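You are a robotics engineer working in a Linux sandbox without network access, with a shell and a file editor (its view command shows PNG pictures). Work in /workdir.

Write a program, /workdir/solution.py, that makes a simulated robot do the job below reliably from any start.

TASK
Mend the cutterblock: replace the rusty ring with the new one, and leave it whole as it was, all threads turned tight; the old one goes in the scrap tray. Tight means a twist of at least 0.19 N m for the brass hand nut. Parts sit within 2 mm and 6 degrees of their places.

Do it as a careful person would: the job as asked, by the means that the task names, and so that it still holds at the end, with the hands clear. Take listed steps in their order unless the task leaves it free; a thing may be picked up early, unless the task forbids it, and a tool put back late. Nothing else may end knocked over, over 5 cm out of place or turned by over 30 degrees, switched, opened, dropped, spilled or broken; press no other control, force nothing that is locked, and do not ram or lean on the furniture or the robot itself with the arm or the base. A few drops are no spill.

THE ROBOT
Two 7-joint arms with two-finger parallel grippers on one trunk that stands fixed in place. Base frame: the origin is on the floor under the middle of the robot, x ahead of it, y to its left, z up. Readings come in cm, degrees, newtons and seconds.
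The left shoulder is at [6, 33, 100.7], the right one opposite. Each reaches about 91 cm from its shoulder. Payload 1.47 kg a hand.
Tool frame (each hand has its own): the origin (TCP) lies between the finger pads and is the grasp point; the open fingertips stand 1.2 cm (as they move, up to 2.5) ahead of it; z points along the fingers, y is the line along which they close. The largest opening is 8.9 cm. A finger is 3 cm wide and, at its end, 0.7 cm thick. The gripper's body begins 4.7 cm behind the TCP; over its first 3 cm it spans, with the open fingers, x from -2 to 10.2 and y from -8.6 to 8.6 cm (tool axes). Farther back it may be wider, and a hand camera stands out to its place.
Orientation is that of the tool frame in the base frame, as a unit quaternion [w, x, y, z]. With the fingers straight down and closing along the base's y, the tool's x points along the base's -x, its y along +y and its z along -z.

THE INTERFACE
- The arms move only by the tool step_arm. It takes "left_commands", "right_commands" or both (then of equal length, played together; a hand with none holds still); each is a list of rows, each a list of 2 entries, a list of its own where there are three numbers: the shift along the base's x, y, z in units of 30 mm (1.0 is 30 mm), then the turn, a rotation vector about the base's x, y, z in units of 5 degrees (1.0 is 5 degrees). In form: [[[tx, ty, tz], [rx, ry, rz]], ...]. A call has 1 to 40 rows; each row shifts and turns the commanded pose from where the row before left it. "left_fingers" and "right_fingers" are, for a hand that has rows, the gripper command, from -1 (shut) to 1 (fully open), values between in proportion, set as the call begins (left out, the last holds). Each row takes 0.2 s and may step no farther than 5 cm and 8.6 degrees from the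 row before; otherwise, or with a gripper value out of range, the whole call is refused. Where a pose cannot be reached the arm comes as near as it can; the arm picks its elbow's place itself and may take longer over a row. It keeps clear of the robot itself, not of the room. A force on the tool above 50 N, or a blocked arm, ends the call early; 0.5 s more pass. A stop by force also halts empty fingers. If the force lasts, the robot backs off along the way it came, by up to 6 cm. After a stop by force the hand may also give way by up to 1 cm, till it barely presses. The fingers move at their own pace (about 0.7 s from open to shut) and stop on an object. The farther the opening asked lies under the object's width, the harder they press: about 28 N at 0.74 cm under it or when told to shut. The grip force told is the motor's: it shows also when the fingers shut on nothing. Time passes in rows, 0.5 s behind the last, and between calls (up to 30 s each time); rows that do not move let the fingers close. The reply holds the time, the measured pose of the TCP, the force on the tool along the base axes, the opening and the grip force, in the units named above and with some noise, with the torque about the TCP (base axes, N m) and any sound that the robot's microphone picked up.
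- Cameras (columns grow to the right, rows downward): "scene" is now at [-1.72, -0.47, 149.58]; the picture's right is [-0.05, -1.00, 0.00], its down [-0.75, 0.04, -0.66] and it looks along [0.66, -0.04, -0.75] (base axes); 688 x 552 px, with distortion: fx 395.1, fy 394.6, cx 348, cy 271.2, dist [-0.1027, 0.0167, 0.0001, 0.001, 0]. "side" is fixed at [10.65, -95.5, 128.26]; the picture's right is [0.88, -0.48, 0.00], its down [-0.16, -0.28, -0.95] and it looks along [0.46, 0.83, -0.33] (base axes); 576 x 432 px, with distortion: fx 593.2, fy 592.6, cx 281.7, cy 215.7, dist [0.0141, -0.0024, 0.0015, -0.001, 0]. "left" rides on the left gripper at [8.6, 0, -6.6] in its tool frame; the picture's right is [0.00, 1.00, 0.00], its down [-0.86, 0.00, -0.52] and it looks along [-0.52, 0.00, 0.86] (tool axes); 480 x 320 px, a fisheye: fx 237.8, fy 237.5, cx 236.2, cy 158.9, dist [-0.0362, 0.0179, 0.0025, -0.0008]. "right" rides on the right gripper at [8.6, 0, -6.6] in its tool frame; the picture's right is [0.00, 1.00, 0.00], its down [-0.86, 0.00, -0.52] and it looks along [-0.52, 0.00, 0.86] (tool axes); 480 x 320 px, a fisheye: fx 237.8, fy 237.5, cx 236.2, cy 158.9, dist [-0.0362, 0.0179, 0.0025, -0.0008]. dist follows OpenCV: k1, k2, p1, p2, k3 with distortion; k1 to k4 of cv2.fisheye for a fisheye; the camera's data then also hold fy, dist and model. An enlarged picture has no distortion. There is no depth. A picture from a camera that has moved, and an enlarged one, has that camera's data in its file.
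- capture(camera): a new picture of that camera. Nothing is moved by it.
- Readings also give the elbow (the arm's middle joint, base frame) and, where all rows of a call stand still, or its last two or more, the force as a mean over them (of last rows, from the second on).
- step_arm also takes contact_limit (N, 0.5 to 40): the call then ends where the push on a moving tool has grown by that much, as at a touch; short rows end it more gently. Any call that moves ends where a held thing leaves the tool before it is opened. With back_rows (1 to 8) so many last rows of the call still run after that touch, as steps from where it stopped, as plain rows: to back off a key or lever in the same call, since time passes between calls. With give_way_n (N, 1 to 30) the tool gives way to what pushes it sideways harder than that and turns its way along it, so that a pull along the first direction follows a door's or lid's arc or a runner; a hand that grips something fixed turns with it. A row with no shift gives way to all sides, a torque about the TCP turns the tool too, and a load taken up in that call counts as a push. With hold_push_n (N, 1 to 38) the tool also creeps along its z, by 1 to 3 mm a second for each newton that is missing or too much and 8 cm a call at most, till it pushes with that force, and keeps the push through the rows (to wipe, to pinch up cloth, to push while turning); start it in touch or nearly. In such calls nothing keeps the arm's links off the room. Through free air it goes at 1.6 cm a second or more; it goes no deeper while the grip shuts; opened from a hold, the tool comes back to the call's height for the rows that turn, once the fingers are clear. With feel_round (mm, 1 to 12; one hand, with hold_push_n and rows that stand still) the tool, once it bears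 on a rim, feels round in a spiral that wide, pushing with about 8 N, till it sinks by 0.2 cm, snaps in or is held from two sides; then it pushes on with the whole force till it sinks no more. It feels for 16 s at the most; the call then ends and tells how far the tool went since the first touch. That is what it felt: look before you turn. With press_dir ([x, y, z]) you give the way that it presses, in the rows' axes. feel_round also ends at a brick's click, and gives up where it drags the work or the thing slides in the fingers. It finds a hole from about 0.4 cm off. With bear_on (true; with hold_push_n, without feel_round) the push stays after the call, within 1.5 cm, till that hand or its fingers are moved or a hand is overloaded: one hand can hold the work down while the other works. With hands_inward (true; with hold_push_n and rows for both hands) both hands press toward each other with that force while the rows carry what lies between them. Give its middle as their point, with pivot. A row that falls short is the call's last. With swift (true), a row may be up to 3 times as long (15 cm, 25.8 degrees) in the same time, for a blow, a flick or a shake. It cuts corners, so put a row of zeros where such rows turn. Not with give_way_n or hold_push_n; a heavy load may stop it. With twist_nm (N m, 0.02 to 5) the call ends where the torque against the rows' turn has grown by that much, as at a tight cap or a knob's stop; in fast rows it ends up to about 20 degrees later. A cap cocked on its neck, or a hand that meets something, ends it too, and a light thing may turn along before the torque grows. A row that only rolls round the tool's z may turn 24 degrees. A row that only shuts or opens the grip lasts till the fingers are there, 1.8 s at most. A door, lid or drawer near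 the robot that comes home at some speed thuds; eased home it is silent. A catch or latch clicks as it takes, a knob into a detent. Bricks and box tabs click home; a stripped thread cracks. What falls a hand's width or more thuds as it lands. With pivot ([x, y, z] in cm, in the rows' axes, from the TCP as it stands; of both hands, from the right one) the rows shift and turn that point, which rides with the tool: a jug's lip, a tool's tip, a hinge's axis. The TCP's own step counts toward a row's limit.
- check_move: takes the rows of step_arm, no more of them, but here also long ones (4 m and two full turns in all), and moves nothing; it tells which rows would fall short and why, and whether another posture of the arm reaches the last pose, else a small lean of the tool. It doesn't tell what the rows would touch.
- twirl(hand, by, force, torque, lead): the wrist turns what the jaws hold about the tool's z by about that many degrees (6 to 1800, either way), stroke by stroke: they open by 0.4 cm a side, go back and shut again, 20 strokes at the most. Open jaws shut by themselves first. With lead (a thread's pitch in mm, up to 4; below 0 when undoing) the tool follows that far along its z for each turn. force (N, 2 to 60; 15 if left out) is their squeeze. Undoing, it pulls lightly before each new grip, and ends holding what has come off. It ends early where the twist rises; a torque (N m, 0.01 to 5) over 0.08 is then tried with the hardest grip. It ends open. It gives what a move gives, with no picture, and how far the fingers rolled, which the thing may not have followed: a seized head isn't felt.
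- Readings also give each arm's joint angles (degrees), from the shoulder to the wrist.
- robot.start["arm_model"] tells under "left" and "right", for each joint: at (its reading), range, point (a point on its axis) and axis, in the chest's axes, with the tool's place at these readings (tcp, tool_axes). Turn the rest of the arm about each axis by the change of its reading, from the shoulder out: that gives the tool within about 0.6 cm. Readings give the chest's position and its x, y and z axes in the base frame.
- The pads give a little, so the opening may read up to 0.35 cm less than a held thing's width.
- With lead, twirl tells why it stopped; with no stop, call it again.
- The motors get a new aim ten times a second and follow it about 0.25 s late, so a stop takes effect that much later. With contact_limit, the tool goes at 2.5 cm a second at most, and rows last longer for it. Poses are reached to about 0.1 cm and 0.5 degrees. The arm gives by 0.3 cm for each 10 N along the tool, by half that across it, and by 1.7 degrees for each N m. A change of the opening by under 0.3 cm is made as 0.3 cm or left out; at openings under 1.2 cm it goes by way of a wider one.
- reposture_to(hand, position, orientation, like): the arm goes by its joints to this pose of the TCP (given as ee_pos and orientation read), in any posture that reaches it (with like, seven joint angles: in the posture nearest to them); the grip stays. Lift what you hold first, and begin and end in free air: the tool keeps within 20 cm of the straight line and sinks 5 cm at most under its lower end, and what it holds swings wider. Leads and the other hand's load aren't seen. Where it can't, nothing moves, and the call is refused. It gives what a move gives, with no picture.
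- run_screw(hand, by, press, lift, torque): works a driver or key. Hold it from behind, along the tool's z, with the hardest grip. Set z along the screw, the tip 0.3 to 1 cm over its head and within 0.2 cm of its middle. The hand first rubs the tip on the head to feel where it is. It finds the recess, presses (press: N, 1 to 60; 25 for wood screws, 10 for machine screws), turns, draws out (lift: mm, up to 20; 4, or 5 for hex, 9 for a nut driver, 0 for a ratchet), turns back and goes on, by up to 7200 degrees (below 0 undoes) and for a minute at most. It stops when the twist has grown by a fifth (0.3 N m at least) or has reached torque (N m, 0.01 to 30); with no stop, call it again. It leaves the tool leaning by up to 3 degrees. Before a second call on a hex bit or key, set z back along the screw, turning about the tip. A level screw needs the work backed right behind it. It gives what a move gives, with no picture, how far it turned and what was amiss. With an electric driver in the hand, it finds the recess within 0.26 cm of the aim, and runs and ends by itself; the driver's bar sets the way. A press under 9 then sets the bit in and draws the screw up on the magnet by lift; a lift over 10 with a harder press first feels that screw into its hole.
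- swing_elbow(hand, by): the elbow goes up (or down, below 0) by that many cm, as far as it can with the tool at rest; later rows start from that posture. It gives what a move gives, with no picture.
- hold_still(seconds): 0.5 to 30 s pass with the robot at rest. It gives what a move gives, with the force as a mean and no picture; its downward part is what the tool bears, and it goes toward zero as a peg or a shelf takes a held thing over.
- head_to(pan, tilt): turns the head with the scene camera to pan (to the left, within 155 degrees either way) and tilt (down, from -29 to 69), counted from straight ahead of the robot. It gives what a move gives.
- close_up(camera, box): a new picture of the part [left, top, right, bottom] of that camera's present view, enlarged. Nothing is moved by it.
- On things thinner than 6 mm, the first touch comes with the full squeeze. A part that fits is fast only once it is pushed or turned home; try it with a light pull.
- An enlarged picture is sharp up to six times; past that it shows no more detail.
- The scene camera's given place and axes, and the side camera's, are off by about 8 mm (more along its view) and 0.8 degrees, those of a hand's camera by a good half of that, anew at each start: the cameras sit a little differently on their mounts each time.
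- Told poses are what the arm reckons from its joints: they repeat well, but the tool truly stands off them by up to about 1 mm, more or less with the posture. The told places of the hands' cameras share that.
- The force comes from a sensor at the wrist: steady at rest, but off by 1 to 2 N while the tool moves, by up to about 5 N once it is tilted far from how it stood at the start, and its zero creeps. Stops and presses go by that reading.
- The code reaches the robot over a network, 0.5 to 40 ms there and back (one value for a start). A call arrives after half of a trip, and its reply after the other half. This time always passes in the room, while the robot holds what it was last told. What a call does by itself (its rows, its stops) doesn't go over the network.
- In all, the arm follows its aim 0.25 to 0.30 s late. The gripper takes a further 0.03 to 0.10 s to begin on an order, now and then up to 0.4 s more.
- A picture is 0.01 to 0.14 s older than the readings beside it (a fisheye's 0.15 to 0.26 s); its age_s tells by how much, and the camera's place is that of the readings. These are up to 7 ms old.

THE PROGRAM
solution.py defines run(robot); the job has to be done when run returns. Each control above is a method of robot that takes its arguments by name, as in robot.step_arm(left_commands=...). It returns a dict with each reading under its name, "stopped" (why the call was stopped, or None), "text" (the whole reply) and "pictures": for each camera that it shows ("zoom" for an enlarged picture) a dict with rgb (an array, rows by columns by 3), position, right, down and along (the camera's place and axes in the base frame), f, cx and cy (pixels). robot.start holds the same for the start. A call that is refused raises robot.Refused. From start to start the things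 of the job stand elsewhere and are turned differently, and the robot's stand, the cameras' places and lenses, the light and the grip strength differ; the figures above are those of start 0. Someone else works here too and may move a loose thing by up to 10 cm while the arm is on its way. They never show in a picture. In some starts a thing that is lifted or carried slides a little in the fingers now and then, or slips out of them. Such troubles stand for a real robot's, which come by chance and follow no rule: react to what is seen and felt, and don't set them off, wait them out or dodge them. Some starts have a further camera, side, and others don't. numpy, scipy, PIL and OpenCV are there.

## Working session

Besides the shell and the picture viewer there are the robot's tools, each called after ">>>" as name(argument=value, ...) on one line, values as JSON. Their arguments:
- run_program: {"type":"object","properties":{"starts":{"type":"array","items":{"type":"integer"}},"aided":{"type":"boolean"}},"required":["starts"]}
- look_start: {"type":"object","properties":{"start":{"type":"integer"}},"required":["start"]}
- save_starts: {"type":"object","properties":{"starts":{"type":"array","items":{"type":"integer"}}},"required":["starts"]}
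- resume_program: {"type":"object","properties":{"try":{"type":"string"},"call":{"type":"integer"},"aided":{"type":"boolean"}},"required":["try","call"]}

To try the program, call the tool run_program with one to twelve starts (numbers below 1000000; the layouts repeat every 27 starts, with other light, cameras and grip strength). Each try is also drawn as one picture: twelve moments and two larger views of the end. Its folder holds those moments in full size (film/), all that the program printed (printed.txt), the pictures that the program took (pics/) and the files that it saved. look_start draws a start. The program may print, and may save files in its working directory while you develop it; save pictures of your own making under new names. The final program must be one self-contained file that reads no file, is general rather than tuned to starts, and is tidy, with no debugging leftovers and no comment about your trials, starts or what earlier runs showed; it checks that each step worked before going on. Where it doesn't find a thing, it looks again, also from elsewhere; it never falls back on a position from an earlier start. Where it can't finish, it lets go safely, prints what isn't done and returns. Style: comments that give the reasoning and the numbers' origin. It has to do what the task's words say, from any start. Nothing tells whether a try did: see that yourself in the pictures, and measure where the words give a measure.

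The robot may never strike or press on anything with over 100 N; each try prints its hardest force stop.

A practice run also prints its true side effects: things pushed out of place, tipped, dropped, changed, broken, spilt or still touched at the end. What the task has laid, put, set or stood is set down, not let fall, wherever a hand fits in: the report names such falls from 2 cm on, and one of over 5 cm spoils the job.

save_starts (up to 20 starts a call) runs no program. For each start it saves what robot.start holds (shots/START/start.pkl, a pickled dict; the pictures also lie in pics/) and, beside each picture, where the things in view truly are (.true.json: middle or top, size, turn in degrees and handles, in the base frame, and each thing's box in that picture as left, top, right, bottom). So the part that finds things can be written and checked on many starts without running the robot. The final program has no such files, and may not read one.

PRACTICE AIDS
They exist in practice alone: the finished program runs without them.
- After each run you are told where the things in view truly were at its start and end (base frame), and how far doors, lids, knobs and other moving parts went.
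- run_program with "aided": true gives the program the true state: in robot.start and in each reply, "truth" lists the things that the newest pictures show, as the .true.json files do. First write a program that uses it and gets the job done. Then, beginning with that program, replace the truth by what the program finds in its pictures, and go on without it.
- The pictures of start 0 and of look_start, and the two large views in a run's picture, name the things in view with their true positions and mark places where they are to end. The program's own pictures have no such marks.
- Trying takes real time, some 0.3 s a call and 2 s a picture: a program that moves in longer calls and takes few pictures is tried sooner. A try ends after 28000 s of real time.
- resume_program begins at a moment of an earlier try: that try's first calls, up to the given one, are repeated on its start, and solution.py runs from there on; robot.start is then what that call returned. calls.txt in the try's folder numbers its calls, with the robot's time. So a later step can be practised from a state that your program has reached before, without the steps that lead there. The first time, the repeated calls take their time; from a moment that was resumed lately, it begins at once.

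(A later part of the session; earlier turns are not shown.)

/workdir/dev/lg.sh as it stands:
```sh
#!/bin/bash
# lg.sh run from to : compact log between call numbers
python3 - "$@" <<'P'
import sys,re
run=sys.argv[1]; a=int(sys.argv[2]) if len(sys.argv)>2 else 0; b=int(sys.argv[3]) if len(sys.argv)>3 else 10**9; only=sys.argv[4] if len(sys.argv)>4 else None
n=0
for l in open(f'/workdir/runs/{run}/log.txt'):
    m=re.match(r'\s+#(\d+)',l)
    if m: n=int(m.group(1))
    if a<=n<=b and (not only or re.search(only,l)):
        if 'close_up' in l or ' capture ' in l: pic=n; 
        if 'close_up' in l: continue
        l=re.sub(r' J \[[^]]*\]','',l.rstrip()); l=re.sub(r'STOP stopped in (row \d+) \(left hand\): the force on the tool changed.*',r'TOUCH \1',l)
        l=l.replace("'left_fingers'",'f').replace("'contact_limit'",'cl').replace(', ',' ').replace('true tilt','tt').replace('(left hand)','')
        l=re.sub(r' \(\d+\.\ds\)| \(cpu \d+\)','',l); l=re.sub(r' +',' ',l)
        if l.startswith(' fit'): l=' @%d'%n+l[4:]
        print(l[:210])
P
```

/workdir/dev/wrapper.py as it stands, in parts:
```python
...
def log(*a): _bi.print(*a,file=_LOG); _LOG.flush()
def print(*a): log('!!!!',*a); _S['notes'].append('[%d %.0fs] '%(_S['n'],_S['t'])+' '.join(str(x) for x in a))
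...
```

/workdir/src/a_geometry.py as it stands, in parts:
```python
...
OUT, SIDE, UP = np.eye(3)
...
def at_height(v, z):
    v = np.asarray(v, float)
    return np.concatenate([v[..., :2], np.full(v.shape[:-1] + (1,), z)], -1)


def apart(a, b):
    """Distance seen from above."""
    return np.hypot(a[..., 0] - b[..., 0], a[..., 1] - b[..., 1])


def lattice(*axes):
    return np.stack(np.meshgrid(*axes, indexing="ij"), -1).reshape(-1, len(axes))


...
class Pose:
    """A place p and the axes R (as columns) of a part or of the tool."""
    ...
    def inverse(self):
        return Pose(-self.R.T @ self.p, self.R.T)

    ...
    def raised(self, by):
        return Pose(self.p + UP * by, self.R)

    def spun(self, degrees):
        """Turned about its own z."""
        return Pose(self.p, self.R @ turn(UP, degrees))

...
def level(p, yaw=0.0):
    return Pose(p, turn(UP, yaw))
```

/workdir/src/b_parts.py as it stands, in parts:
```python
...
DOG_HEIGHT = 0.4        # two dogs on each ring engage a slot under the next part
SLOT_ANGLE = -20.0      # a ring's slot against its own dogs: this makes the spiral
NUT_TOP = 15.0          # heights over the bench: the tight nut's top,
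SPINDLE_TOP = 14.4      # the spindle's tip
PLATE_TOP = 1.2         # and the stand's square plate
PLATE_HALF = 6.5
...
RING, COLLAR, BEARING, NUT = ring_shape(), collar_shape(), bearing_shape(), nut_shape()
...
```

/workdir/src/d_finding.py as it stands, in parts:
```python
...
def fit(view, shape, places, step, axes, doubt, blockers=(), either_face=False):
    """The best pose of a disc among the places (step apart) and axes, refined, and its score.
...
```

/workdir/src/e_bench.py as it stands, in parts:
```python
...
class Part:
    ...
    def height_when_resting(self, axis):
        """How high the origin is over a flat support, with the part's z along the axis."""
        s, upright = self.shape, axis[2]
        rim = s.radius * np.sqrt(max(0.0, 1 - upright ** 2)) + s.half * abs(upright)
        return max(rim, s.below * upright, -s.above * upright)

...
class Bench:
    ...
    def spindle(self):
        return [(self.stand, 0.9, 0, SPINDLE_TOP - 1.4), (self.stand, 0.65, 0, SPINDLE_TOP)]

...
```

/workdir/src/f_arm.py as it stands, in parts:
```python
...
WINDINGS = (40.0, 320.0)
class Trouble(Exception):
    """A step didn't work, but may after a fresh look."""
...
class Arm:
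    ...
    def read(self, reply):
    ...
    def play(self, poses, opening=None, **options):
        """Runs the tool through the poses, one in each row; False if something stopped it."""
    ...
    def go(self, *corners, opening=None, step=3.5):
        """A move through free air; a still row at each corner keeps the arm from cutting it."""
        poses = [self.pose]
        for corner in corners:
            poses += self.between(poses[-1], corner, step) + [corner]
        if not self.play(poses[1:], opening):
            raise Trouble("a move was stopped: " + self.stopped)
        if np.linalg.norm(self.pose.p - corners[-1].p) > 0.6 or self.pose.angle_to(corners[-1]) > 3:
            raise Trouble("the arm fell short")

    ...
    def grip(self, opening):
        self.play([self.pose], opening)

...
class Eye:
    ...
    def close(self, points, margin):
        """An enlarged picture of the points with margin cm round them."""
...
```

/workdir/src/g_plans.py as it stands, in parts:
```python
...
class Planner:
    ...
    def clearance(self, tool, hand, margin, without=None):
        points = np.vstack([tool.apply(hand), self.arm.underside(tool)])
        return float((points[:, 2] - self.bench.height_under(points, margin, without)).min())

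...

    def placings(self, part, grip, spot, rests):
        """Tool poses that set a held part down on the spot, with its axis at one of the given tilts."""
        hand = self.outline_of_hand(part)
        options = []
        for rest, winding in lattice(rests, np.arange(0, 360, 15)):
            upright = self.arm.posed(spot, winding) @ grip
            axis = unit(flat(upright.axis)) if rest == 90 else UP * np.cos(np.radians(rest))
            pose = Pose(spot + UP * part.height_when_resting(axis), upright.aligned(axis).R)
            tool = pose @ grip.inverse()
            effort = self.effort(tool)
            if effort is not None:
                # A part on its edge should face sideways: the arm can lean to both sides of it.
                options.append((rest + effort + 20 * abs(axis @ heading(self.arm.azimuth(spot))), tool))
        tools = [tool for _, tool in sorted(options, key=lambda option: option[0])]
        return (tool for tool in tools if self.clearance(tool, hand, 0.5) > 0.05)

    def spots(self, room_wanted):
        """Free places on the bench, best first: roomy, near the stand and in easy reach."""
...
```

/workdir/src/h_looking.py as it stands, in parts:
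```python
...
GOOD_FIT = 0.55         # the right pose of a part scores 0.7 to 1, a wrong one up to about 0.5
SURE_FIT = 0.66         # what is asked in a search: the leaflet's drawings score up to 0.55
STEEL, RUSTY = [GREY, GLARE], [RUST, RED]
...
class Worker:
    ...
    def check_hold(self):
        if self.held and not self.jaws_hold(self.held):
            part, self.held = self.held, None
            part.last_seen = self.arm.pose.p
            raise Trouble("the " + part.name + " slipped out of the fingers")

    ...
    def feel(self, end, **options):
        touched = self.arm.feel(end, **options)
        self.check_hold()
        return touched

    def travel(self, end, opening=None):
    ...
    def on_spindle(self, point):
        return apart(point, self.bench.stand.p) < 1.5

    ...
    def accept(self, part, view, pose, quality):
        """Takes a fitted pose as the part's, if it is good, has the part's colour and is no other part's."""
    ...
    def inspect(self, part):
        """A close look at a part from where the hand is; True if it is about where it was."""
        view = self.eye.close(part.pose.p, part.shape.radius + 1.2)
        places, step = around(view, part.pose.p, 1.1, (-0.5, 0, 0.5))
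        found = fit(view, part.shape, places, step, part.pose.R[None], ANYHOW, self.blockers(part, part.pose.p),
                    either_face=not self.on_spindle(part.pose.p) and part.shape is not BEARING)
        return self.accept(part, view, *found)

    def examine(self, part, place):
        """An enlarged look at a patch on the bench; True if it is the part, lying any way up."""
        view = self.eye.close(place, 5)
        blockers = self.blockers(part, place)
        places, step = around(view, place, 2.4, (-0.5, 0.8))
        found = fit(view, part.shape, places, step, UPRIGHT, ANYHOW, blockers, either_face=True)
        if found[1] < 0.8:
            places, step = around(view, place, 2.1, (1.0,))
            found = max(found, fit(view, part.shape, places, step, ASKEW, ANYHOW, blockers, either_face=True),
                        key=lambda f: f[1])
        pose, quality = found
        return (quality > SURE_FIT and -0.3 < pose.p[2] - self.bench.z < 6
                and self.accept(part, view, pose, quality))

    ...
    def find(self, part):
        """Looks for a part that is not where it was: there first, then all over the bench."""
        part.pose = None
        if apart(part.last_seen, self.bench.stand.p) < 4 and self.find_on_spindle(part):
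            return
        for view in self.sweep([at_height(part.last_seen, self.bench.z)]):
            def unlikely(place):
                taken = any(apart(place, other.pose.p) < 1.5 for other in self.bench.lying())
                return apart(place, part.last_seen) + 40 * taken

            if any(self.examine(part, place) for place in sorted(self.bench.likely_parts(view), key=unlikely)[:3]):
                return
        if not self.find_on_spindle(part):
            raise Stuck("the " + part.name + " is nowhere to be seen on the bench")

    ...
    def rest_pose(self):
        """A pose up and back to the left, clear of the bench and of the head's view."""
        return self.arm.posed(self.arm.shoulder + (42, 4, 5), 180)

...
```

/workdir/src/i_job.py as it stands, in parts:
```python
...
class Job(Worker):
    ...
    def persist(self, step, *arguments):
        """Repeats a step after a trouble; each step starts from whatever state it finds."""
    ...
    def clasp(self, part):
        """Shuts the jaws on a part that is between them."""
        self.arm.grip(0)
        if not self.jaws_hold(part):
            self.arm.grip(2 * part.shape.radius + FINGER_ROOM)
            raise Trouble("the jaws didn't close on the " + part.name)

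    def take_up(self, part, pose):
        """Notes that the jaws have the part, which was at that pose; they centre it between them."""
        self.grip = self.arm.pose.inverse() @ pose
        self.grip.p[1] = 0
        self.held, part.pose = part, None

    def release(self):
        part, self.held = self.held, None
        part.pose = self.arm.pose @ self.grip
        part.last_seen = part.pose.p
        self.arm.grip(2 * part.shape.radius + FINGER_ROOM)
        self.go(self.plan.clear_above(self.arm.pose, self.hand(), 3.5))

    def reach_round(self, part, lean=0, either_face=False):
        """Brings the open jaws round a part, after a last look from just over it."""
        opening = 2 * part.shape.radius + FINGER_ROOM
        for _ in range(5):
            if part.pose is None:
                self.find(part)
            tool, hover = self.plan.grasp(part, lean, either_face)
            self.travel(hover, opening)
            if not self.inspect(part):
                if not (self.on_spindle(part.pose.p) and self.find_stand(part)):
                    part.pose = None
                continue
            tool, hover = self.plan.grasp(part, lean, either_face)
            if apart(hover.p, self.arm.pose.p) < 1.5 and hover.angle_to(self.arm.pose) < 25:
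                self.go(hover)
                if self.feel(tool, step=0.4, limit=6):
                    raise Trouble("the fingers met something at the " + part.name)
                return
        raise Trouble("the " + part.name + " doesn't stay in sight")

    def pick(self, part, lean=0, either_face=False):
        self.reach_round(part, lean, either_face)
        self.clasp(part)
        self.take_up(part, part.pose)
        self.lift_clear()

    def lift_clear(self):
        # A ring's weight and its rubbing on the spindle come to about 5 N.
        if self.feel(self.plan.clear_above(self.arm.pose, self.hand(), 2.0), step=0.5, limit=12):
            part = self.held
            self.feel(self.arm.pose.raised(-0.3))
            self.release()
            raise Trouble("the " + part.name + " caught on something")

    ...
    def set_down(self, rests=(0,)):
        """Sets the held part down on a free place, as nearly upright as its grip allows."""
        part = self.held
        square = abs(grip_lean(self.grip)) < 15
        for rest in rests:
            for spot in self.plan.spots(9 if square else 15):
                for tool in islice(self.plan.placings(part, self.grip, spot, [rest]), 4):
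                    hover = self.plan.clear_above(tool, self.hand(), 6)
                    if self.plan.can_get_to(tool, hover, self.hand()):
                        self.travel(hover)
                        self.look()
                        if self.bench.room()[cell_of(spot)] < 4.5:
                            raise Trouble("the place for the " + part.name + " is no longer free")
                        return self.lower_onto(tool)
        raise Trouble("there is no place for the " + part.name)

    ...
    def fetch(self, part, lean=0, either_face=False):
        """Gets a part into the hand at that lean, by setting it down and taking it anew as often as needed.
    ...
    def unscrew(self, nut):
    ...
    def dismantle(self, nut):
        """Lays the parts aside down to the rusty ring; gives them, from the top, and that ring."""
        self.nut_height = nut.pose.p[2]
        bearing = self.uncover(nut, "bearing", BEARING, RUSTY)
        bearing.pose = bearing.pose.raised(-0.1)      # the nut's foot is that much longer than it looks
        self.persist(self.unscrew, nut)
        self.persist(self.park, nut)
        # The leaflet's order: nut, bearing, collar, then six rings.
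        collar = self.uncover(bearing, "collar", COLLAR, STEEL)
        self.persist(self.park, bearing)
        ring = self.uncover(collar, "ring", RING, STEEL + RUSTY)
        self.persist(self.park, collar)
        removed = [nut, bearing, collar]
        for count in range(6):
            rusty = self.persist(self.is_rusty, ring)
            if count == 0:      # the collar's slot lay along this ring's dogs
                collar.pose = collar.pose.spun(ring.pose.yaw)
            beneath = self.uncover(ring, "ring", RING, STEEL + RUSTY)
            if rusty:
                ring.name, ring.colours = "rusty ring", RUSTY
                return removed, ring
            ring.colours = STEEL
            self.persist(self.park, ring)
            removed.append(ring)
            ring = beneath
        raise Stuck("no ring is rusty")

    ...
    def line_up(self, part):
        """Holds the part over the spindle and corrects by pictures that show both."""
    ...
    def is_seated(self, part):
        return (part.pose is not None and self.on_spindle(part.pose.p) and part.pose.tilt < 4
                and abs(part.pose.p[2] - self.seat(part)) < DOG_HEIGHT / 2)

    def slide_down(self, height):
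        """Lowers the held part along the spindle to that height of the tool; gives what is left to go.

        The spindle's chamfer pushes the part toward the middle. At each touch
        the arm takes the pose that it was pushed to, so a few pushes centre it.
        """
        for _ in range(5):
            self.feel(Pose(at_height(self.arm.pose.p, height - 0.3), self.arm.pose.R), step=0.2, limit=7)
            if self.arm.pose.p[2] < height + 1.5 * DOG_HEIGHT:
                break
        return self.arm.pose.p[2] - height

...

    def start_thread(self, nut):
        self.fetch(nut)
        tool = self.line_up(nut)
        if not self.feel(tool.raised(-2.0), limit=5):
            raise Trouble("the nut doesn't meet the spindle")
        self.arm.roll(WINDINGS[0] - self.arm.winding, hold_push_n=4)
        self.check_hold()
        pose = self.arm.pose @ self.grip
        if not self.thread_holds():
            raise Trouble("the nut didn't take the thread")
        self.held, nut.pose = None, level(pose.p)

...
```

>>> resume_program(try="019_start1", call=234, aided=true)

```text
start 1: the program ran to its end; ended at 448 s after 53 calls; force stops 0; side effects: sh collar is still touched; picture: runs/020_start1/film.png
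truly, at the start (base frame, cm): ring middle [69.5, 12.0, 77.1], turned -70.0 degrees; ring middle [69.5, 12.0, 78.5], turned -50.0 degrees; ring middle [69.5, 12.0, 79.9], turned -30.0 degrees; ring middle [69.5, 12.0, 81.3], turned -10.0 degrees; ring middle [57.1, 7.3, 74.9], turned 83.0 degrees; ring middle [69.5, 12.0, 84.1], turned 30.0 degrees; top collar middle [69.5, 12.0, 85.2], turned 50.0 degrees; guide bearing middle [69.5, 12.0, 86.5], turned -90.0 degrees; brass hand nut middle [69.5, 12.0, 88.1], turned -90.0 degrees; rusty ring middle [69.5, 12.0, 82.7], turned 10.0 degrees; scrap tray top [59.3, -9.2, 74.4], turned -118.0 degrees; scrap tray middle [59.3, -9.2, 75.2], turned -118.0 degrees
truly, at the end (base frame, cm): ring middle [69.5, 12.0, 77.1], turned -70.0 degrees; ring middle [69.5, 12.0, 78.5], turned -50.0 degrees; ring middle [69.5, 12.0, 79.9], turned -30.0 degrees; ring middle [69.5, 12.0, 81.3], turned -10.0 degrees; ring middle [69.5, 12.0, 82.7], turned 10.0 degrees; ring middle [69.5, 12.0, 84.1], turned 30.0 degrees; top collar middle [69.5, 11.9, 90.1], turned 50.0 degrees; guide bearing middle [68.1, 33.4, 74.7], turned -74.0 degrees; brass hand nut middle [59.0, 27.0, 74.8], turned 77.0 degrees; rusty ring middle [59.7, -9.0, 75.3], turned -78.0 degrees; scrap tray top [59.3, -9.2, 74.4], turned -118.0 degrees; setting stand middle [69.5, 12.0, 81.2], turned -90.0 degrees; scrap tray middle [59.3, -9.2, 75.2], turned -118.0 degrees; leaflet middle [98.5, -15.6, 87.3], turned -71.0 degrees; grooved post middle [58.5, -60.5, 82.3], turned -90.0 degrees
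calls 287 robot 448 s real 177 s cpu 6 s
```

```bash
cd /workdir && dev/lg.sh 020_start1 243 300 | cut -c1-200 | grep -v -E "^(time_s|left_|right_|chest|head)"; grep -A14 -m1 "feel_round" runs/020_start1/log.txt | cut -c1-400
```

```text
 #243 363s 1 {f: -1.0} [57.1 38.11 76.55] F [-0.6 -0.4 2.8] T [0.07 0.07 0.0] w 4.99
 #244 364s 4 {cl: 12} [56.98 38.11 78.49] F [-0.3 0.1 -1.2] T [-0.01 -0.02 -0.02] w 4.99
LINE_UP collar
 #245 368s 18 [69.7 12.1 92.08] F [-0.2 0.2 -1.0] T [-0.03 -0.01 -0.01] w 4.99
 @247 measure_grip collar q 0.94 [69.54 12.15 90.07] yaw 50.3 tilt 0.3 | err [-0.06 0.05 -0.03] yaw 0.3 tt 0 top collar
 @247 measure_base ring q 0.81 [69.52 12.07 83.87] yaw 50.1 tilt 0.0 | err [ 0.02 0.07 -0.03] yaw 0.1 tt 0 ring
 #248 371s 2 [69.69 12.05 92.14] F [-0.4 0.3 -0.8] T [-0.05 -0.03 -0.01] w 4.99
---- push 3 offset (0.14 0) target [69.69 12.03 92.07] aim [69.8 12.12 92.07] shoulder 89.57373310415204
 #249 372s 2 [69.81 12.12 92.04] F [-0.1 0.1 -1.2] T [-0.02 0.01 -0.01] w 4.99
 #250 374s 8 {cl: 5.0} [69.83 12.11 89.83] F [0.0 0.3 -0.8] T [-0.05 0.03 -0.02] w 4.99
 #251 376s 10 {cl: 4} [69.77 12.09 89.55] F [-1.6 0.4 0.1] T [-0.06 0.09 -0.01] w 4.99 TOUCH row 8
 #252 384s 2 {'hold_push_n': 3 'feel_round': 3} [69.63 12.05 87.18] F [0.4 0.1 1.0] T [-0.05 -0.01 -0.01] w 4.99 STOP stopped in row 2 : it sank and bears again or is held from two sides; the commande
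rig
 #253 387s 13 {cl: 12} [69.66 12.06 92.1] F [-0.1 0.3 -1.0] T [-0.04 0.01 -0.01] w 4.99
 @255 measure_grip collar q 0.95 [69.48 12.02 90.09] yaw 49.9 tilt 0.1 | err [-0.02 0.02 -0.01] yaw -0.1 tt 0 top collar
grip [-0.12 -0.07 2.02] -1.2750272651163719
---- push 3 offset (0 0.14) target [69.69 12.11 92.08] aim [69.78 12.01 92.08] shoulder 89.57373310415204
 #256 389s 2 [69.77 12.02 92.12] F [-0.1 0.3 -1.2] T [-0.03 0.02 -0.01] w 4.99
 #257 391s 8 {cl: 5.0} [69.78 12.02 89.9] F [0.2 0.4 -1.0] T [-0.05 0.06 -0.01] w 4.99
 #258 394s 11 {cl: 4} [69.73 12.01 89.43] F [-1.1 0.3 0.1] T [0.03 0.11 -0.02] w 4.99 TOUCH row 9
 #259 399s 2 {'hold_push_n': 3 'feel_round': 3} [69.59 12.08 87.18] F [0.0 0.6 0.6] T [0.01 0.08 -0.01] w 4.99 STOP stopped in row 2 : it sank and bears again or is held from two sides; the commanded 
 #260 402s 13 {cl: 12} [69.64 12.02 92.15] F [-0.2 0.1 -1.2] T [-0.01 -0.01 -0.01] w 4.99
 @262 measure_grip collar q 0.95 [69.47 12. 90.13] yaw 50.4 tilt 0.8 | err [-0.03 -0. -0.07] yaw 0.4 tt 1 top collar
grip [-0.12 -0.11 2.02] -0.9609100736419768
---- push 3 offset (-0.14 0) target [69.71 12.08 92.09] aim [69.6 11.99 92.09] shoulder 89.57373310415204
 #263 405s 2 [69.65 12.01 92.11] F [0.0 0.3 -0.7] T [-0.04 0.02 -0.01] w 4.99
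 #264 407s 8 {cl: 5.0} [69.54 12.04 89.84] F [0.0 0.2 -0.7] T [-0.02 0.02 -0.01] w 4.99
 #265 410s 10 {cl: 4} [69.64 12.0 89.06] F [-0.6 2.9 0.0] T [0.01 0.02 -0.01] w 4.99
 #266 412s 8 {cl: 12} [69.65 11.86 92.06] F [0.4 0.3 -1.3] T [-0.02 0.1 -0.01] w 4.99
 @268 measure_grip collar q 0.96 [69.46 11.87 90.02] yaw 49.9 tilt 0.2 | err [-0.04 0.07 -0.08] yaw -0.1 tt 0 top collar
grip [-0.11 -0.13 2.04] -1.0216748921766663
---- push 5 offset (0 -0.14) target [69.72 12.05 92.11] aim [69.63 12.16 92.11] shoulder 89.57373310415204
 #269 414s 2 [69.6 12.23 92.17] F [0.0 0.3 -1.3] T [-0.03 0.02 -0.01] w 4.99
 #270 416s 8 {cl: 5.0} [69.65 12.14 89.81] F [0.0 0.6 -0.8] T [-0.08 0.03 -0.01] w 4.99
 #271 419s 10 {cl: 4} [69.61 12.08 89.1] F [0.4 0.0 -0.8] T [-0.03 0.05 0.0] w 4.99
 #272 421s 8 {cl: 12} [69.65 12.14 92.12] F [0.4 0.2 -1.4] T [-0.02 0.08 0.0] w 4.99
 @274 measure_grip collar q 0.96 [69.48 12.16 90.1 ] yaw 50.4 tilt 0.2 | err [-0.02 0.06 -0.1 ] yaw 0.4 tt 0 top collar
grip [-0.08 -0.12 2.02] -1.0589371432305357
---- push 3 offset (0.1 0.1) target [69.69 12.04 92.09] aim [69.83 12.03 92.08] shoulder 89.57373310415204
 #275 424s 2 [69.81 12.03 92.13] F [0.2 0.4 -1.0] T [-0.05 0.06 -0.01] w 4.99
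 #276 426s 8 {cl: 5.0} [69.83 12.03 89.89] F [0.3 0.2 -0.6] T [-0.02 0.09 -0.02] w 4.99
 #277 428s 11 {cl: 4} [69.81 12.0 89.55] F [-1.2 0.0 -0.1] T [-0.01 0.07 0.0] w 4.99 TOUCH row 10
 #278 435s 2 {'hold_push_n': 3 'feel_round': 3} [69.58 12.02 87.18] F [0.8 0.1 1.1] T [-0.02 -0.01 0.0] w 4.99 STOP stopped in row 2 : it sank and bears again or is held from two sides; the commanded 
 #279 438s 13 {cl: 12} [69.55 12.03 92.1] F [0.0 0.2 -1.3] T [-0.03 0.03 -0.01] w 4.99
 @281 measure_grip collar q 0.95 [69.43 12.01 90.06] yaw 49.9 tilt 0.3 | err [ 0.03 0.01 -0.04] yaw -0.1 tt 0 top collar
grip [-0.09 -0.05 2.04] -0.6453547759938217
---- push 8 offset (-0.1 0.1) target [69.65 12.09 92.11] aim [69.63 11.95 92.11] shoulder 89.57373310415204
 #282 440s 2 [69.66 11.92 92.14] F [0.1 0.2 -0.9] T [-0.04 0.06 -0.02] w 4.99
 #283 443s 8 {cl: 5.0} [69.67 11.98 89.84] F [0.2 0.6 -1.1] T [-0.08 0.05 -0.01] w 4.99
 #284 445s 10 {cl: 4} [69.64 11.99 89.06] F [0.0 1.8 -0.6] T [-0.01 0.03 -0.02] w 4.99
 #285 447s 8 {cl: 12} [69.62 11.97 92.11] F [0.0 0.7 -1.3] T [-0.09 0.05 -0.03] w 4.99
 @287 measure_grip collar q 0.96 [69.44 11.98 90.06] yaw 49.9 tilt 0.1 | err [-0.06 0.08 -0.04] yaw -0.1 tt 0 top collar
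grip [-0.11 -0.1 2.05] -0.6801820219491315
   #252 384s 2 {'hold_push_n': 3, 'feel_round': 3} [69.63, 12.05, 87.18] F [0.4, 0.1, 1.0] T [-0.05, -0.01, -0.01] w 4.99 J [20, 47, -3, 63, 4, 70, 55] STOP stopped in row 2 (left hand): it sank and bears again, or is held from two sides; the commanded pose is now the measured one
time_s: 383.5
left_ee_pos: [69.63, 12.05, 87.18]
left_orientation: [0.001, 0.941, 0.339, -0.012]
left_ft_force: [0.4, 0.1, 1.0]
left_mean force: [-0.54, -0.02, 0.65]
left_wrist_torque: [-0.05, -0.01, -0.01]
left_gripper_width: 4.99
left_grasp_force: 28.1
left_joint angles: [20.2, 47.1, -3.9, 63.5, 4.0, 70.4, 55.8]
left_elbow: [29.62, 24.71, 116.79]
right_ee_pos: [27.94, -41.95, 107.74]
right_orientation: [-0.001, 0.0, 1.0, 0.0]
right_ft_force: [-0.3, -0.1, -0.3]
right_mean force: [-0.28, -0.16, -0.25]
```

```bash
cd /workdir && awk '/^PUT_ON new/{p=1} p' runs/019_start7/log.txt | grep -m1 -oE "#[0-9]+"; dev/lg.sh 019_start7 190 262 | cut -c1-170 | grep -E "@|cl: 7|PUT|hold_push|!!!|f: 0"
```

```text
#193
 @191 inspect ring q 0.85 [65.06 -8.4 75.16] yaw 5.4 tilt 0.1 | err [-0.04 0. 0.06] yaw 0.4 tt 0 rusty ring
PUT_ON new ring
 #193 281s 10 {f: 0.6} [60.85 5.14 80.02] F [0.0 0.5 0.2] T [-0.09 -0.01 -0.02] w 7.04
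 @195 inspect ring q 0.88 [60.9 5.2 74.76] yaw -0.6 tilt 0.2 | err [-0.1 0. 0.06] yaw 0.4 tt 0 ring
 @203 measure_grip ring q 0.85 [69.34 21.84 90.04] yaw 23.9 tilt 0.4 | err [-0.16 -0.06 0.04] yaw -0.1 tt 0 ring
 @203 measure_base ring q 0.82 [69.38 21.99 81.17] yaw 10.1 tilt 0.0 | err [-0.12 -0.01 0.07] yaw 0.1 tt 0 ring
 @206 measure_grip ring q 0.88 [69.36 22.05 90.32] yaw 30.2 tilt 0.5 | err [-0.14 -0.05 0.12] yaw 0.2 tt 1 ring
 @206 measure_base ring q 0.80 [69.36 22. 81.17] yaw 10.2 tilt 0.0 | err [-0.14 -0. 0.07] yaw 0.2 tt 0 ring
 #208 308s 40 {cl: 7} [69.45 22.05 84.53] F [-0.2 0.3 -1.2] T [-0.07 -0.04 -0.01] w 5.76 TOUCH row 40
 #209 309s 1 {f: 0.6} [69.45 22.05 84.52] F [-0.2 0.5 0.5] T [-0.08 -0.05 -0.02] w 7.1
 @212 inspect ring q 0.80 [69.37 22.01 82.57] yaw 30.3 tilt 0.2 | err [-0.12 0.01 0.07] yaw 0.3 tt 0 ring
PUT_ON ring
 #214 314s 10 {f: 0.6} [54.41 15.92 80.04] F [-0.4 0.8 0.2] T [-0.13 -0.07 -0.01] w 7.1
 @216 inspect ring q 0.90 [54.37 15.93 74.77] yaw 45.1 tilt 0.3 | err [-0.13 -0.07 0.07] yaw 0.1 tt 0 ring
 @224 measure_grip ring q 0.88 [69.4 21.97 90.29] yaw 49.8 tilt 0.1 | err [-0.1 -0.03 0.09] yaw -0.2 tt 0 ring
 @224 measure_base ring q 0.73 [69.36 21.99 82.57] yaw 30.3 tilt 0.0 | err [-0.14 -0.01 0.07] yaw 0.3 tt 0 ring
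 #226 336s 34 {cl: 7} [69.33 21.96 85.7] F [0.0 0.2 -1.9] T [-0.05 -0.05 -0.01] w 5.79 TOUCH row 34
 #227 337s 1 {f: 0.6} [69.34 21.95 85.72] F [-0.3 0.3 0.2] T [-0.04 -0.07 -0.01] w 7.1
 @230 inspect ring q 0.83 [69.38 22. 83.98] yaw 50.6 tilt 0.2 | err [-0.12 0. 0.08] yaw -0.4 tt 0 ring
PUT_ON collar
 #232 344s 15 {f: 0.42} [57.51 46.61 80.09] F [-0.1 0.5 0.3] T [-0.08 -0.04 -0.01] w 6.34
 @234 inspect collar q 0.93 [57.51 46.58 74.65] yaw 80.0 tilt 0.1 | err [-0.09 -0.12 0.05] yaw -2.0 tt 0 top collar
 @242 measure_grip collar q 0.91 [69.34 22.03 90.26] yaw 50.7 tilt 0.5 | err [-0.16 -0.07 0.06] yaw -1.3 tt 0 top collar
 @242 measure_base ring q 0.78 [69.37 22. 83.97] yaw 50.9 tilt 0.0 | err [-0.13 0. 0.07] yaw -0.1 tt 0 ring
 #244 364s 26 {cl: 7} [69.4 22.02 87.47] F [-0.1 0.3 -1.1] T [-0.08 -0.02 -0.01] w 4.99 TOUCH row 26
 #245 365s 1 {f: 0.42} [69.41 22.0 87.6] F [-0.1 0.5 0.2] T [-0.09 -0.03 -0.01] w 6.34
 @248 inspect collar q 0.82 [69.39 21.99 85.24] yaw 50.8 tilt 0.0 | err [-0.11 -0.01 0.04] yaw -1.2 tt 0 top collar
PUT_ON bearing
 #250 371s 14 {f: 0.34} [56.48 34.98 80.18] F [0.1 0.4 0.2] T [-0.07 0.0 0.0] w 5.92
 @252 inspect bearing q 0.97 [56.4 34.93 74.75] yaw 6.8 tilt 0.2 | err [-0.1 -0.07 0.05] yaw 0.0 tt 0 guide bearing
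 @260 measure_grip bearing q 0.96 [69.42 22.02 90.29] yaw -5.3 tilt 0.1 | err [-0.08 0.02 0.09] yaw -0.0 tt 0 guide bearing
 @260 measure_base collar q 0.83 [69.4 22. 85.27] yaw 51.2 tilt 0.0 | err [-0.1 -0. 0.07] yaw -0.8 tt 0 top collar
 #262 390s 21 {cl: 7} [69.41 21.97 88.51] F [-1.0 0.2 2.9] T [0.03 0.01 0.01] w 4.67
```

```bash
cd /workdir && dev/lg.sh 019_start9 84 200 | cut -c1-170 | grep -v -E "capture"
```

```text
 #84 126s 2 [69.55 7.11 91.13] F [0.0 -0.2 0.0] T [0.03 0.0 0.0] w 5.47
 #85 128s 1 {f: -1.0} [69.57 7.03 91.16] F [5.1 -3.7 0.0] T [0.13 -0.01 0.0] w 4.16
 #86 131s 12 [69.53 7.02 91.33] F [0.4 -2.9 2.0] T [-0.02 -0.02 0.0] w 4.16
 #87 133s 6 {cl: 6} [69.55 7.11 91.9] F [0.0 -0.4 -1.5] T [0.07 0.01 0.0] w 4.16
== state 87
PARK nut
SET_DOWN (0 180 90)
 #89 134s 12 [66.76 10.91 92.25] F [0.1 -0.4 -0.1] T [0.07 0.02 0.0] w 0.0 STOP stopped in row 4 : the held thing left the tool; the commanded pose is now the measured on
!!!! Trying again: the nut slipped out of the fingers
BACK_OFF
 #90 135s 1 {f: 0.24} [66.79 10.9 92.24] F [0.1 -0.4 -0.2] T [0.06 0.02 0.01] w 5.5
 #91 136s 1 {cl: 12} [66.79 10.9 92.24] F [0.1 -0.4 -0.2] T [0.07 0.01 0.01] w 5.5
PARK nut
FIND nut
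 #92 140s 12 {f: 1.0} [66.22 11.6 101.02] F [0.0 -0.2 -0.4] T [0.04 0.01 0.0] w 8.9
 @96 examine nut q 0.59 [64.03 -2.15 80.17] yaw -22.4 tilt 179.9 | err [-5.47 -9.15 -8.78] yaw -3.4 tt 0 brass hand nut
 @96 examine nut q 0.56 [63.83 -3.11 79.69] yaw 7.5 tilt 13.4 | err [ -5.69 -10.16 -9.75] yaw -3.5 tt 0 brass hand nut
 @98 examine nut q 0.30 [69.9 -2.93 76.14] yaw -26.7 tilt 169.3 | err [ 0.43 -9.97 -12.82] yaw -7.7 tt 0 brass hand nut
 @98 examine nut q 0.15 [70.16 -0.75 81.94] yaw 7.6 tilt 54.3 | err [ 0.65 -7.55 -7.41] yaw -3.4 tt 0 brass hand nut
 #99 155s 29 {f: 1.0} [64.36 6.54 101.0] F [0.1 -0.3 -0.3] T [0.05 0.01 0.0] w 8.9
 @103 examine nut q 0.46 [62.86 -5.87 78.13] yaw 10.9 tilt 23.4 | err [ -6.59 -12.78 -11.3 ] yaw -0.1 tt 0 brass hand nut
 @103 examine nut q 0.51 [62.68 -6.3 79.15] yaw 11.3 tilt 39.8 | err [ -6.79 -13.46 -10.24] yaw 0.3 tt 0 brass hand nut
 @105 examine nut q 0.23 [82.6 15.08 75.6 ] yaw 13.5 tilt 15.4 | err [ 13.04 8.11 -13.84] yaw 2.5 tt 0 brass hand nut
 @105 examine nut q 0.51 [82.83 11.04 75.21] yaw -46.1 tilt 120.9 | err [ 13.54 4.07 -13.86] yaw 2.9 tt 0 brass hand nut
 @107 examine nut q 0.30 [ 86.64 -16.89 74.27] yaw 25.9 tilt 6.2 | err [ 17.15 -23.91 -15.18] yaw 14.9 tt 0 brass hand nut
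 @107 examine nut q 0.49 [ 83.87 -13.65 76.11] yaw -7.4 tilt 53.9 | err [ 14.17 -20.67 -13.23] yaw 11.6 tt 0 brass hand nut
 #108 174s 26 {f: 1.0} [56.35 -6.26 101.03] F [0.0 -0.4 0.0] T [0.08 0.0 0.0] w 8.9
 @112 examine nut q 0.21 [ 85.52 -11.1 76.66] yaw 3.5 tilt 5.5 | err [ 16.04 -18.09 -12.79] yaw -7.5 tt 0 brass hand nut
 @112 examine nut q 0.44 [ 85.95 -12.62 73.13] yaw -5.3 tilt 124.4 | err [ 16.66 -19.6 -15.93] yaw 13.7 tt 0 brass hand nut
 @114 examine nut q 0.17 [ 88.1 -24.42 73.56] yaw -12.8 tilt 166.4 | err [ 18.56 -31.46 -15.4 ] yaw 6.2 tt 0 brass hand nut
 @114 examine nut q 0.28 [ 89.82 -19.45 76.46] yaw -36.0 tilt 104.2 | err [ 20.23 -26.68 -12.68] yaw 13.0 tt 0 brass hand nut
 @116 examine nut q 0.57 [62.68 -5.62 80.63] yaw -3.2 tilt 0.2 | err [ -6.82 -12.62 -8.82] yaw -14.2 tt 0 brass hand nut
 @116 examine nut q 0.41 [62.41 -5.97 79.35] yaw -18.2 tilt 158.3 | err [ -7. -12.94 -9.62] yaw 0.8 tt 0 brass hand nut
 #117 194s 27 {f: 1.0} [60.32 -0.73 101.01] F [0.0 -0.5 -0.2] T [0.07 -0.01 0.0] w 8.9
 @121 examine nut q 0.22 [ 85.57 -16.13 76.05] yaw -23.7 tilt 174.4 | err [ 16.09 -23.14 -12.9 ] yaw -4.7 tt 0 brass hand nut
 @121 examine nut q 0.65 [ 85.62 -21.02 74.4 ] yaw -46.9 tilt 122.6 | err [ 16.33 -27.99 -14.66] yaw 2.1 tt 0 brass hand nut
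 @123 examine nut q 0.54 [61.64 -7.04 80.12] yaw 2.0 tilt 179.5 | err [ -7.86 -14.04 -8.83] yaw -9.0 tt 0 brass hand nut
 @123 examine nut q 0.46 [62.01 -6.72 79.77] yaw -15.4 tilt 155.7 | err [ -7.55 -13.8 -9.2 ] yaw 3.6 tt 0 brass hand nut
 #124 209s 26 {f: 1.0} [48.17 -14.99 101.0] F [0.1 -0.3 -0.1] T [0.04 0.02 0.0] w 8.9
 @128 examine nut q 0.06 [ 45.83 -41.52 75.5 ] yaw 9.1 tilt 13.2 | err [-23.67 -48.58 -13.94] yaw -1.9 tt 0 brass hand nut
 @128 examine nut q 0.24 [ 48.51 -37.21 76.14] yaw 64.8 tilt 78.0 | err [-20.74 -44.21 -13.12] yaw -6.2 tt 0 brass hand nut
 #129 220s 25 {f: 1.0} [65.71 9.96 101.0] F [0.0 -0.4 -0.1] T [0.06 0.0 0.0] w 8.9
 #132 228s 30 {f: 1.0} [61.51 25.42 101.02] F [-0.2 -0.2 0.0] T [0.03 -0.02 0.0] w 8.9
 @136 examine nut q 0.13 [69.91 11.46 75.25] yaw 29.2 tilt 9.2 | err [ 0.43 4.43 -14.19] yaw -11.8 tt 0 brass hand nut
 @136 examine nut q 0.47 [66.41 15.88 78.5 ] yaw -13.7 tilt 123.1 | err [ -3.09 8.67 -10.57] yaw 5.3 tt 0 brass hand nut
 @138 examine nut q 0.21 [85.39 5.27 74.86] yaw 4.0 tilt 2.0 | err [ 15.88 -1.73 -14.59] yaw -7.0 tt 0 brass hand nut
 @138 examine nut q 0.57 [84.4 1.95 74.83] yaw 43.8 tilt 69.4 | err [ 14.67 -5.05 -14.46] yaw 2.8 tt 0 brass hand nut
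 #139 243s 28 {f: 1.0} [69.56 25.72 101.02] F [0.1 -0.2 0.2] T [0.03 0.02 -0.01] w 8.9
 @143 examine nut q 0.34 [110.59 15.76 74.4 ] yaw 6.7 tilt 0.9 | err [ 41.08 8.76 -15.05] yaw -4.3 tt 0 brass hand nut
 @143 examine nut q 0.36 [101.32 16.02 79.94] yaw -0.4 tilt 90.0 | err [31.82 9.27 -9.26] yaw -11.4 tt 0 brass hand nut
 #144 255s 30 {f: 1.0} [64.54 43.42 101.01] F [0.1 -0.2 -0.1] T [0.02 0.01 0.0] w 8.9
 @148 examine nut q 0.06 [88.36 60.93 73.52] yaw 28.1 tilt 1.6 | err [ 18.86 53.94 -15.93] yaw -12.9 tt 0 brass hand nut
 @148 examine nut q 0.28 [88.32 59.39 74.44] yaw -2.4 tilt 101.7 | err [ 18.82 52.64 -14.71] yaw -13.4 tt 0 brass hand nut
 #149 264s 16 {f: 1.0} [69.46 7.14 93.01] F [0.2 0.0 0.0] T [0.0 0.03 0.0] w 8.9
 @151 find_on_spindle nut q 0.99 [69.5 7.08 89.47] yaw 11.1 tilt 0.3 | err [-0. 0.08 0.02] yaw 0.1 tt 0 brass hand nut
PICK nut
 #153 268s 6 {f: 0.24} [69.52 7.08 94.71] F [0.3 0.0 0.0] T [-0.01 0.05 0.0] w 5.47
 @155 inspect nut q 0.99 [69.5 7.1 89.46] yaw 11.1 tilt 0.3 | err [-0. 0.09 0.01] yaw 0.1 tt 0 brass hand nut
 #157 270s 2 [69.5 7.18 94.77] F [0.1 -0.1 -0.1] T [0.01 0.02 0.0] w 5.47
 #158 272s 9 {cl: 6} [69.52 7.01 91.33] F [0.1 -0.2 -0.1] T [0.03 0.02 0.0] w 5.47
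 #159 274s 1 {f: -1.0} [69.51 7.01 91.31] F [0.0 0.0 0.1] T [0.0 0.0 0.0] w 4.13
 #160 275s 4 {cl: 12} [69.52 7.04 91.19] F [3.5 -0.9 -3.4] T [-0.01 0.08 -0.01] w 4.13 TOUCH row 4
 #161 276s 3 {cl: 5.0} [69.52 7.04 91.19] F [1.0 -0.5 1.7] T [0.06 0.12 -0.01] w 4.13
 #162 277s 1 {f: 0.24} [69.49 7.02 91.04] F [0.1 -0.1 0.2] T [0.02 0.02 -0.01] w 5.47
 #163 278s 2 [69.46 7.08 94.58] F [0.0 0.1 0.0] T [-0.01 0.0 0.0] w 5.47
!!!! Trying again: the nut caught on something
BACK_OFF
 #164 279s 1 {f: 0.52} [69.46 7.09 94.58] F [0.2 0.2 0.1] T [-0.03 0.04 0.0] w 6.78
 #165 280s 1 {cl: 12} [69.46 7.09 94.58] F [0.3 0.0 0.0] T [-0.01 0.04 0.0] w 6.78
PARK nut
PICK nut
 #167 282s 6 {f: 0.24} [69.63 7.07 94.6] F [-0.1 0.0 0.0] T [0.0 -0.01 0.0] w 5.47
 @169 inspect nut q 0.99 [69.48 7.09 89.46] yaw 10.8 tilt 0.2 | err [-0.02 0.09 0.01] yaw -0.2 tt 0 brass hand nut
 #171 284s 2 [69.44 7.09 94.73] F [-0.2 0.0 0.0] T [0.0 -0.02 0.0] w 5.47
 #172 286s 9 {cl: 6} [69.46 7.09 91.21] F [0.0 0.5 0.0] T [-0.07 0.0 0.0] w 5.47
 #173 288s 1 {f: -1.0} [69.54 7.11 91.27] F [4.2 -1.0 -0.1] T [0.0 0.09 -0.01] w 4.13
 #174 290s 4 {cl: 12} [69.52 7.14 93.31] F [0.2 0.0 -1.2] T [0.0 0.02 0.0] w 4.13
SET_DOWN (0 180 90)
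 #176 293s 12 [58.98 22.03 82.94] F [0.1 0.4 -1.2] T [-0.05 0.02 0.0] w 4.13
 @180 measure_grip nut q 0.98 [58.96 22.03 81.12] yaw 18.3 tilt 0.2 | err [-0.04 0.13 -0.03] yaw 0.3 tt 0 brass hand nut
 #181 299s 14 {cl: 5} [58.97 21.98 77.64] F [0.0 0.0 -1.3] T [0.0 0.0 0.0] w 4.13
 #182 301s 17 {cl: 5} [59.02 22.0 76.92] F [-0.2 0.0 0.4] T [-0.02 -0.05 0.0] w 4.13 TOUCH row 10
 #183 303s 1 {f: 0.24} [59.03 21.98 76.79] F [0.0 0.2 0.2] T [-0.02 0.0 0.0] w 5.47
 #184 304s 2 [58.98 22.02 80.36] F [0.2 0.0 0.1] T [0.0 0.03 0.0] w 5.47
== state 184
PARK bearing
PICK bearing
 #186 307s 12 {f: 0.34} [69.42 7.12 91.86] F [-0.1 -0.3 0.3] T [0.04 -0.01 0.0] w 6.02
 @188 inspect bearing q 0.94 [69.48 7.1 86.52] yaw 0.1 tilt 0.3 | err [-0.02 0.1 0.02] yaw -0.0 tt 0 guide bearing
 #190 310s 2 [69.53 7.02 91.9] F [-0.1 -0.1 0.1] T [0.02 -0.01 -0.01] w 6.02
 #191 312s 9 {cl: 6} [69.44 7.14 88.4] F [-0.2 0.3 0.0] T [-0.05 -0.03 0.0] w 6.02
 #192 314s 1 {f: -1.0} [69.51 7.11 88.42] F [2.9 -0.7 0.0] T [0.0 -0.06 0.0] w 4.64
 #193 316s 8 {cl: 12} [69.5 7.18 91.99] F [-0.2 0.1 -1.6] T [0.0 -0.03 0.0] w 4.64
SET_DOWN (0 180 90)
 #195 319s 13 [67.91 28.52 82.61] F [-0.2 -0.1 -1.1] T [0.03 -0.03 0.0] w 4.64
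 @199 measure_grip bearing q 0.95 [67.91 28.5 80.72] yaw 15.6 tilt 0.3 | err [0.01 0.1 0.02] yaw 0.0 tt 0 guide bearing
 #200 325s 14 {cl: 5} [68.05 28.52 77.3] F [-0.1 0.0 -0.7] T [0.01 -0.01 0.0] w 4.64
```

```bash
cd /workdir && python3 - <<'P'
import re
def sub(f,old,new,n=1):
    s=open(f).read(); assert s.count(old)>=1,(f,old); open(f,'w').write(s.replace(old,new) if n==0 else s.replace(old,new,n))
J='src/i_job.py'
s=open(J).read()
a=s.index('    def slide_down'); b=s.index('    def start_thread')
s=s[:a]+'''    def gap_to_seat(self):
        return (self.arm.pose @ self.grip).p[2] - self.seat(self.held)

    def slide_down(self, tool):
        """Lowers the held part along the spindle from that pose, till it bears on the base or its dogs.

        The bore has only 0.3 mm of play below the spindle's shoulder, and a hard
        touch there would tip the part in the jaws. So the shoulder is passed
        slowly, and where the part rests on it, the hand feels round for the fit.
        """
        seat = self.seat(self.held)
        shoulder = self.bench.z + SPINDLE_SHOULDER + self.held.shape.below
        over_part = (tool.p - (tool @ self.grip).p)[2]
        for height, step, limit in ((shoulder + 0.25, 0.3, 5), (shoulder - 0.4, 0.08, 4), (seat - 0.3, 0.2, 7)):
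            if self.gap_to_seat() > max(height - seat, 1.5 * DOG_HEIGHT):
                if (self.feel(Pose(at_height(tool.p, height + over_part), tool.R), step=step, limit=limit)
                        and self.gap_to_seat() > 1.5 * DOG_HEIGHT):
                    self.arm.play([self.arm.pose] * 2, hold_push_n=3, feel_round=3)
                    self.check_hold()
                tool = self.arm.pose if height < shoulder else tool

    def turn_held(self, degrees, **options):
        """Turns the held part about its axis, slowly enough for a slot to catch; False if it was stopped."""
        part = self.arm.pose @ self.grip
        angles = np.linspace(0, degrees, int(abs(degrees) / 1.5) + 2)[1:]
        free = self.arm.play([part.spun(angle) @ self.grip.inverse() for angle in angles], **options)
        self.check_hold()
        return free

    def find_dogs(self):
        """Turns the held part, lightly pressed, till its slot has dropped over the dogs and they stop it."""
        far, near = WINDINGS if self.arm.winding > 180 else WINDINGS[::-1]
        for winding in (self.arm.winding + 7 * np.sign(near - far), far, near):
            degrees = winding - self.arm.winding
            if not self.turn_held(degrees, hold_push_n=5, twist_nm=0.15):
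                # The whole stack has turned along as far as its dogs' play allows: that is undone.
                self.turn_held(-np.sign(degrees) * DOG_PLAY * (self.seat(self.held) - self.bench.z - PLATE_TOP))
                break
        if self.gap_to_seat() > DOG_HEIGHT / 4:
            self.feel(self.arm.pose.raised(-self.gap_to_seat() - 0.1), limit=7)

    def put_on(self, part):
        if not self.held and part.pose is None:
            self.find(part)
        if not self.is_seated(part):
            self.fetch(part)
            self.slide_down(self.line_up(part))
            if part.shape.period and DOG_HEIGHT / 2 < self.gap_to_seat() < 1.5 * DOG_HEIGHT:
                self.find_dogs()
            if self.gap_to_seat() > DOG_HEIGHT / 2:
                raise Trouble("the " + part.name + " stops short of its seat")
            self.release()
            if not self.inspect(part):
                part.pose = None
            if not self.is_seated(part):
                raise Trouble("the " + part.name + " doesn't sit on its seat")
        self.bench.parts.remove(part)
        self.bench.base = part

'''+s[b:]
open(J,'w').write(s)
sub(J,'''        self.reach_round(part, lean, either_face)
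        self.clasp(part)
        self.take_up(part, part.pose)
        self.lift_clear()
''','''        if part.pose is None:
            self.find(part)
        if part.shape is NUT and self.on_spindle(part.pose.p) and part.pose.tilt < 8:
            self.unscrew(part)
        else:
            self.reach_round(part, lean, either_face)
            self.clasp(part)
            self.take_up(part, part.pose)
        self.lift_clear()
''')
sub(J,'''        self.persist(self.unscrew, nut)
''','')
sub(J,'''        for rest in rests:
            for spot in self.plan.spots(9 if square else 15):
                for tool in islice(self.plan.placings(part, self.grip, spot, [rest]), 4):
''','''        # With a tipped grip a fingertip may meet the bench first; the part then settles by a few mm.
        for rest, least in lattice(rests, [0.05, -0.6]):
            for spot in self.plan.spots(9 if square else 15):
                for tool in islice(self.plan.placings(part, self.grip, spot, [rest], least), 4):
''')
sub('src/g_plans.py','def placings(self, part, grip, spot, rests):','def placings(self, part, grip, spot, rests, least=0.05):')
sub('src/g_plans.py','''with its axis at one of the given tilts."""''','''with its axis at one of the given tilts.

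        The hand keeps least cm over whatever is under it.
        """''')
sub('src/g_plans.py','self.clearance(tool, hand, 0.5) > 0.05)','self.clearance(tool, hand, 0.5) > least)')
sub('src/b_parts.py','''SPINDLE_TOP = 14.4      # the spindle's tip
''','''SPINDLE_TOP = 14.4      # the spindle's tip,
SPINDLE_SHOULDER = 13.0     # the end of its thread
''')
sub('src/b_parts.py','''SLOT_ANGLE = -20.0 ''','''DOG_PLAY = 0.5          # degrees that the stack can be twisted either way for each cm of its height
SLOT_ANGLE = -20.0 ''')
sub('src/e_bench.py','(self.stand, 0.9, 0, SPINDLE_TOP - 1.4)','(self.stand, 0.9, 0, SPINDLE_SHOULDER)')
sub('src/f_arm.py','corners[-1].p) > 0.6','corners[-1].p) > 0.8')
H='src/h_looking.py'
sub(H,'''SURE_FIT = 0.66         # what is asked in a search: the leaflet's drawings score up to 0.55''','''SURE_FIT = 0.7          # what is asked in a search: the leaflet's drawings score up to 0.65''')
sub(H,'''        return (quality > SURE_FIT and -0.3 < pose.p[2] - self.bench.z < 6
                and self.accept(part, view, pose, quality))''','''        over_bench = pose.p[2] - part.height_when_resting(pose.axis) - self.bench.z
        return quality > SURE_FIT and -1 < over_bench < 3.5 and self.accept(part, view, pose, quality)''')
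sub(H,'''        if apart(part.last_seen, self.bench.stand.p) < 4 and''','''        # The hand goes on for up to 10 cm before a loss is felt.
        if apart(part.last_seen, self.bench.stand.p) < 10 and''')
P
cat > dev/e_dogs.py <<'P'
def experiment(job):
    part,=job.args; base=job.bench.base
    def tr(): job.eye.close(job.bench.stand.p+UP*8,6); log('TRUTH',[(t['name'],t['centre'][2],t['yaw']) for t in _S['truth'] if 'centre' in t and apart(np.array(t['centre']),job.bench.stand.p)<1]); print([t['yaw'] for t in _S['truth'] if 'centre' in t and apart(np.array(t['centre']),job.bench.stand.p)<1])
    for e in (4,-7,50,-20):
        job.fetch(part); job.grip=job.grip.spun(e); log('---- error',e)
        job.persist(job.put_on,part); tr()
        job.bench.parts.append(part); job.bench.base=base
        part.pose=level(part.pose.p,base.pose.yaw)
    job.bench.parts.remove(part); job.bench.base=part
    L={p.name:p for p in job.bench.parts}
    job.persist(job.put_on,L['bearing']); job.persist(job.start_thread,L['nut']); job.persist(job.tighten,L['nut']); job.travel(job.rest_pose())
P
python3 dev/build.py dev/e_dogs.py 019_start1 234
```

```text
1942 lines
```

>>> resume_program(try="019_start1", call=234, aided=true)

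```text
start 1: the program ran to its end; ended at 683 s after 200 calls; force stops 0; side effects: none; picture: runs/021_start1/film.png
truly, at the start (base frame, cm): ring middle [69.5, 12.0, 77.1], turned -70.0 degrees; ring middle [69.5, 12.0, 78.5], turned -50.0 degrees; ring middle [69.5, 12.0, 79.9], turned -30.0 degrees; ring middle [69.5, 12.0, 81.3], turned -10.0 degrees; ring middle [57.1, 7.3, 74.9], turned 83.0 degrees; ring middle [69.5, 12.0, 84.1], turned 30.0 degrees; top collar middle [69.5, 12.0, 85.2], turned 50.0 degrees; guide bearing middle [69.5, 12.0, 86.5], turned -90.0 degrees; brass hand nut middle [69.5, 12.0, 88.1], turned -90.0 degrees; rusty ring middle [69.5, 12.0, 82.7], turned 10.0 degrees; scrap tray top [59.3, -9.2, 74.4], turned -118.0 degrees; scrap tray middle [59.3, -9.2, 75.2], turned -118.0 degrees
truly, at the end (base frame, cm): ring middle [69.5, 12.0, 77.1], turned -71.0 degrees; ring middle [69.5, 12.0, 78.5], turned -51.0 degrees; ring middle [69.5, 12.0, 79.9], turned -32.0 degrees; ring middle [69.5, 12.0, 81.3], turned -13.0 degrees; ring middle [69.5, 12.0, 82.7], turned 8.0 degrees; ring middle [69.5, 12.0, 84.1], turned 29.0 degrees; top collar middle [69.5, 12.0, 85.2], turned 49.0 degrees; guide bearing middle [69.5, 12.0, 86.5], turned -93.0 degrees; brass hand nut middle [69.5, 12.0, 88.2], turned 51.0 degrees; rusty ring middle [59.7, -9.0, 75.3], turned -78.0 degrees; scrap tray top [59.3, -9.2, 74.4], turned -118.0 degrees; grooved post middle [58.5, -60.5, 82.3], turned -90.0 degrees; setting stand middle [69.5, 12.0, 81.2], turned -90.0 degrees
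[257 393s] [-70.0, -50.0, -30.0, -10.0, 9.0, 28.0, 48.0, -90.0]
[276 422s] Trying again: the collar stops short of its seat
[293 449s] [-70.0, -51.0, -31.0, -11.0, 9.0, 30.0, 51.0, -90.0]
[320 501s] [-71.0, -51.0, -32.0, -13.0, 8.0, 29.0, -131.0, -90.0]
[345 542s] [-71.0, -51.0, -32.0, -13.0, 8.0, 29.0, 49.0, -90.0]
calls 434 robot 683 s real 631 s cpu 20 s
```

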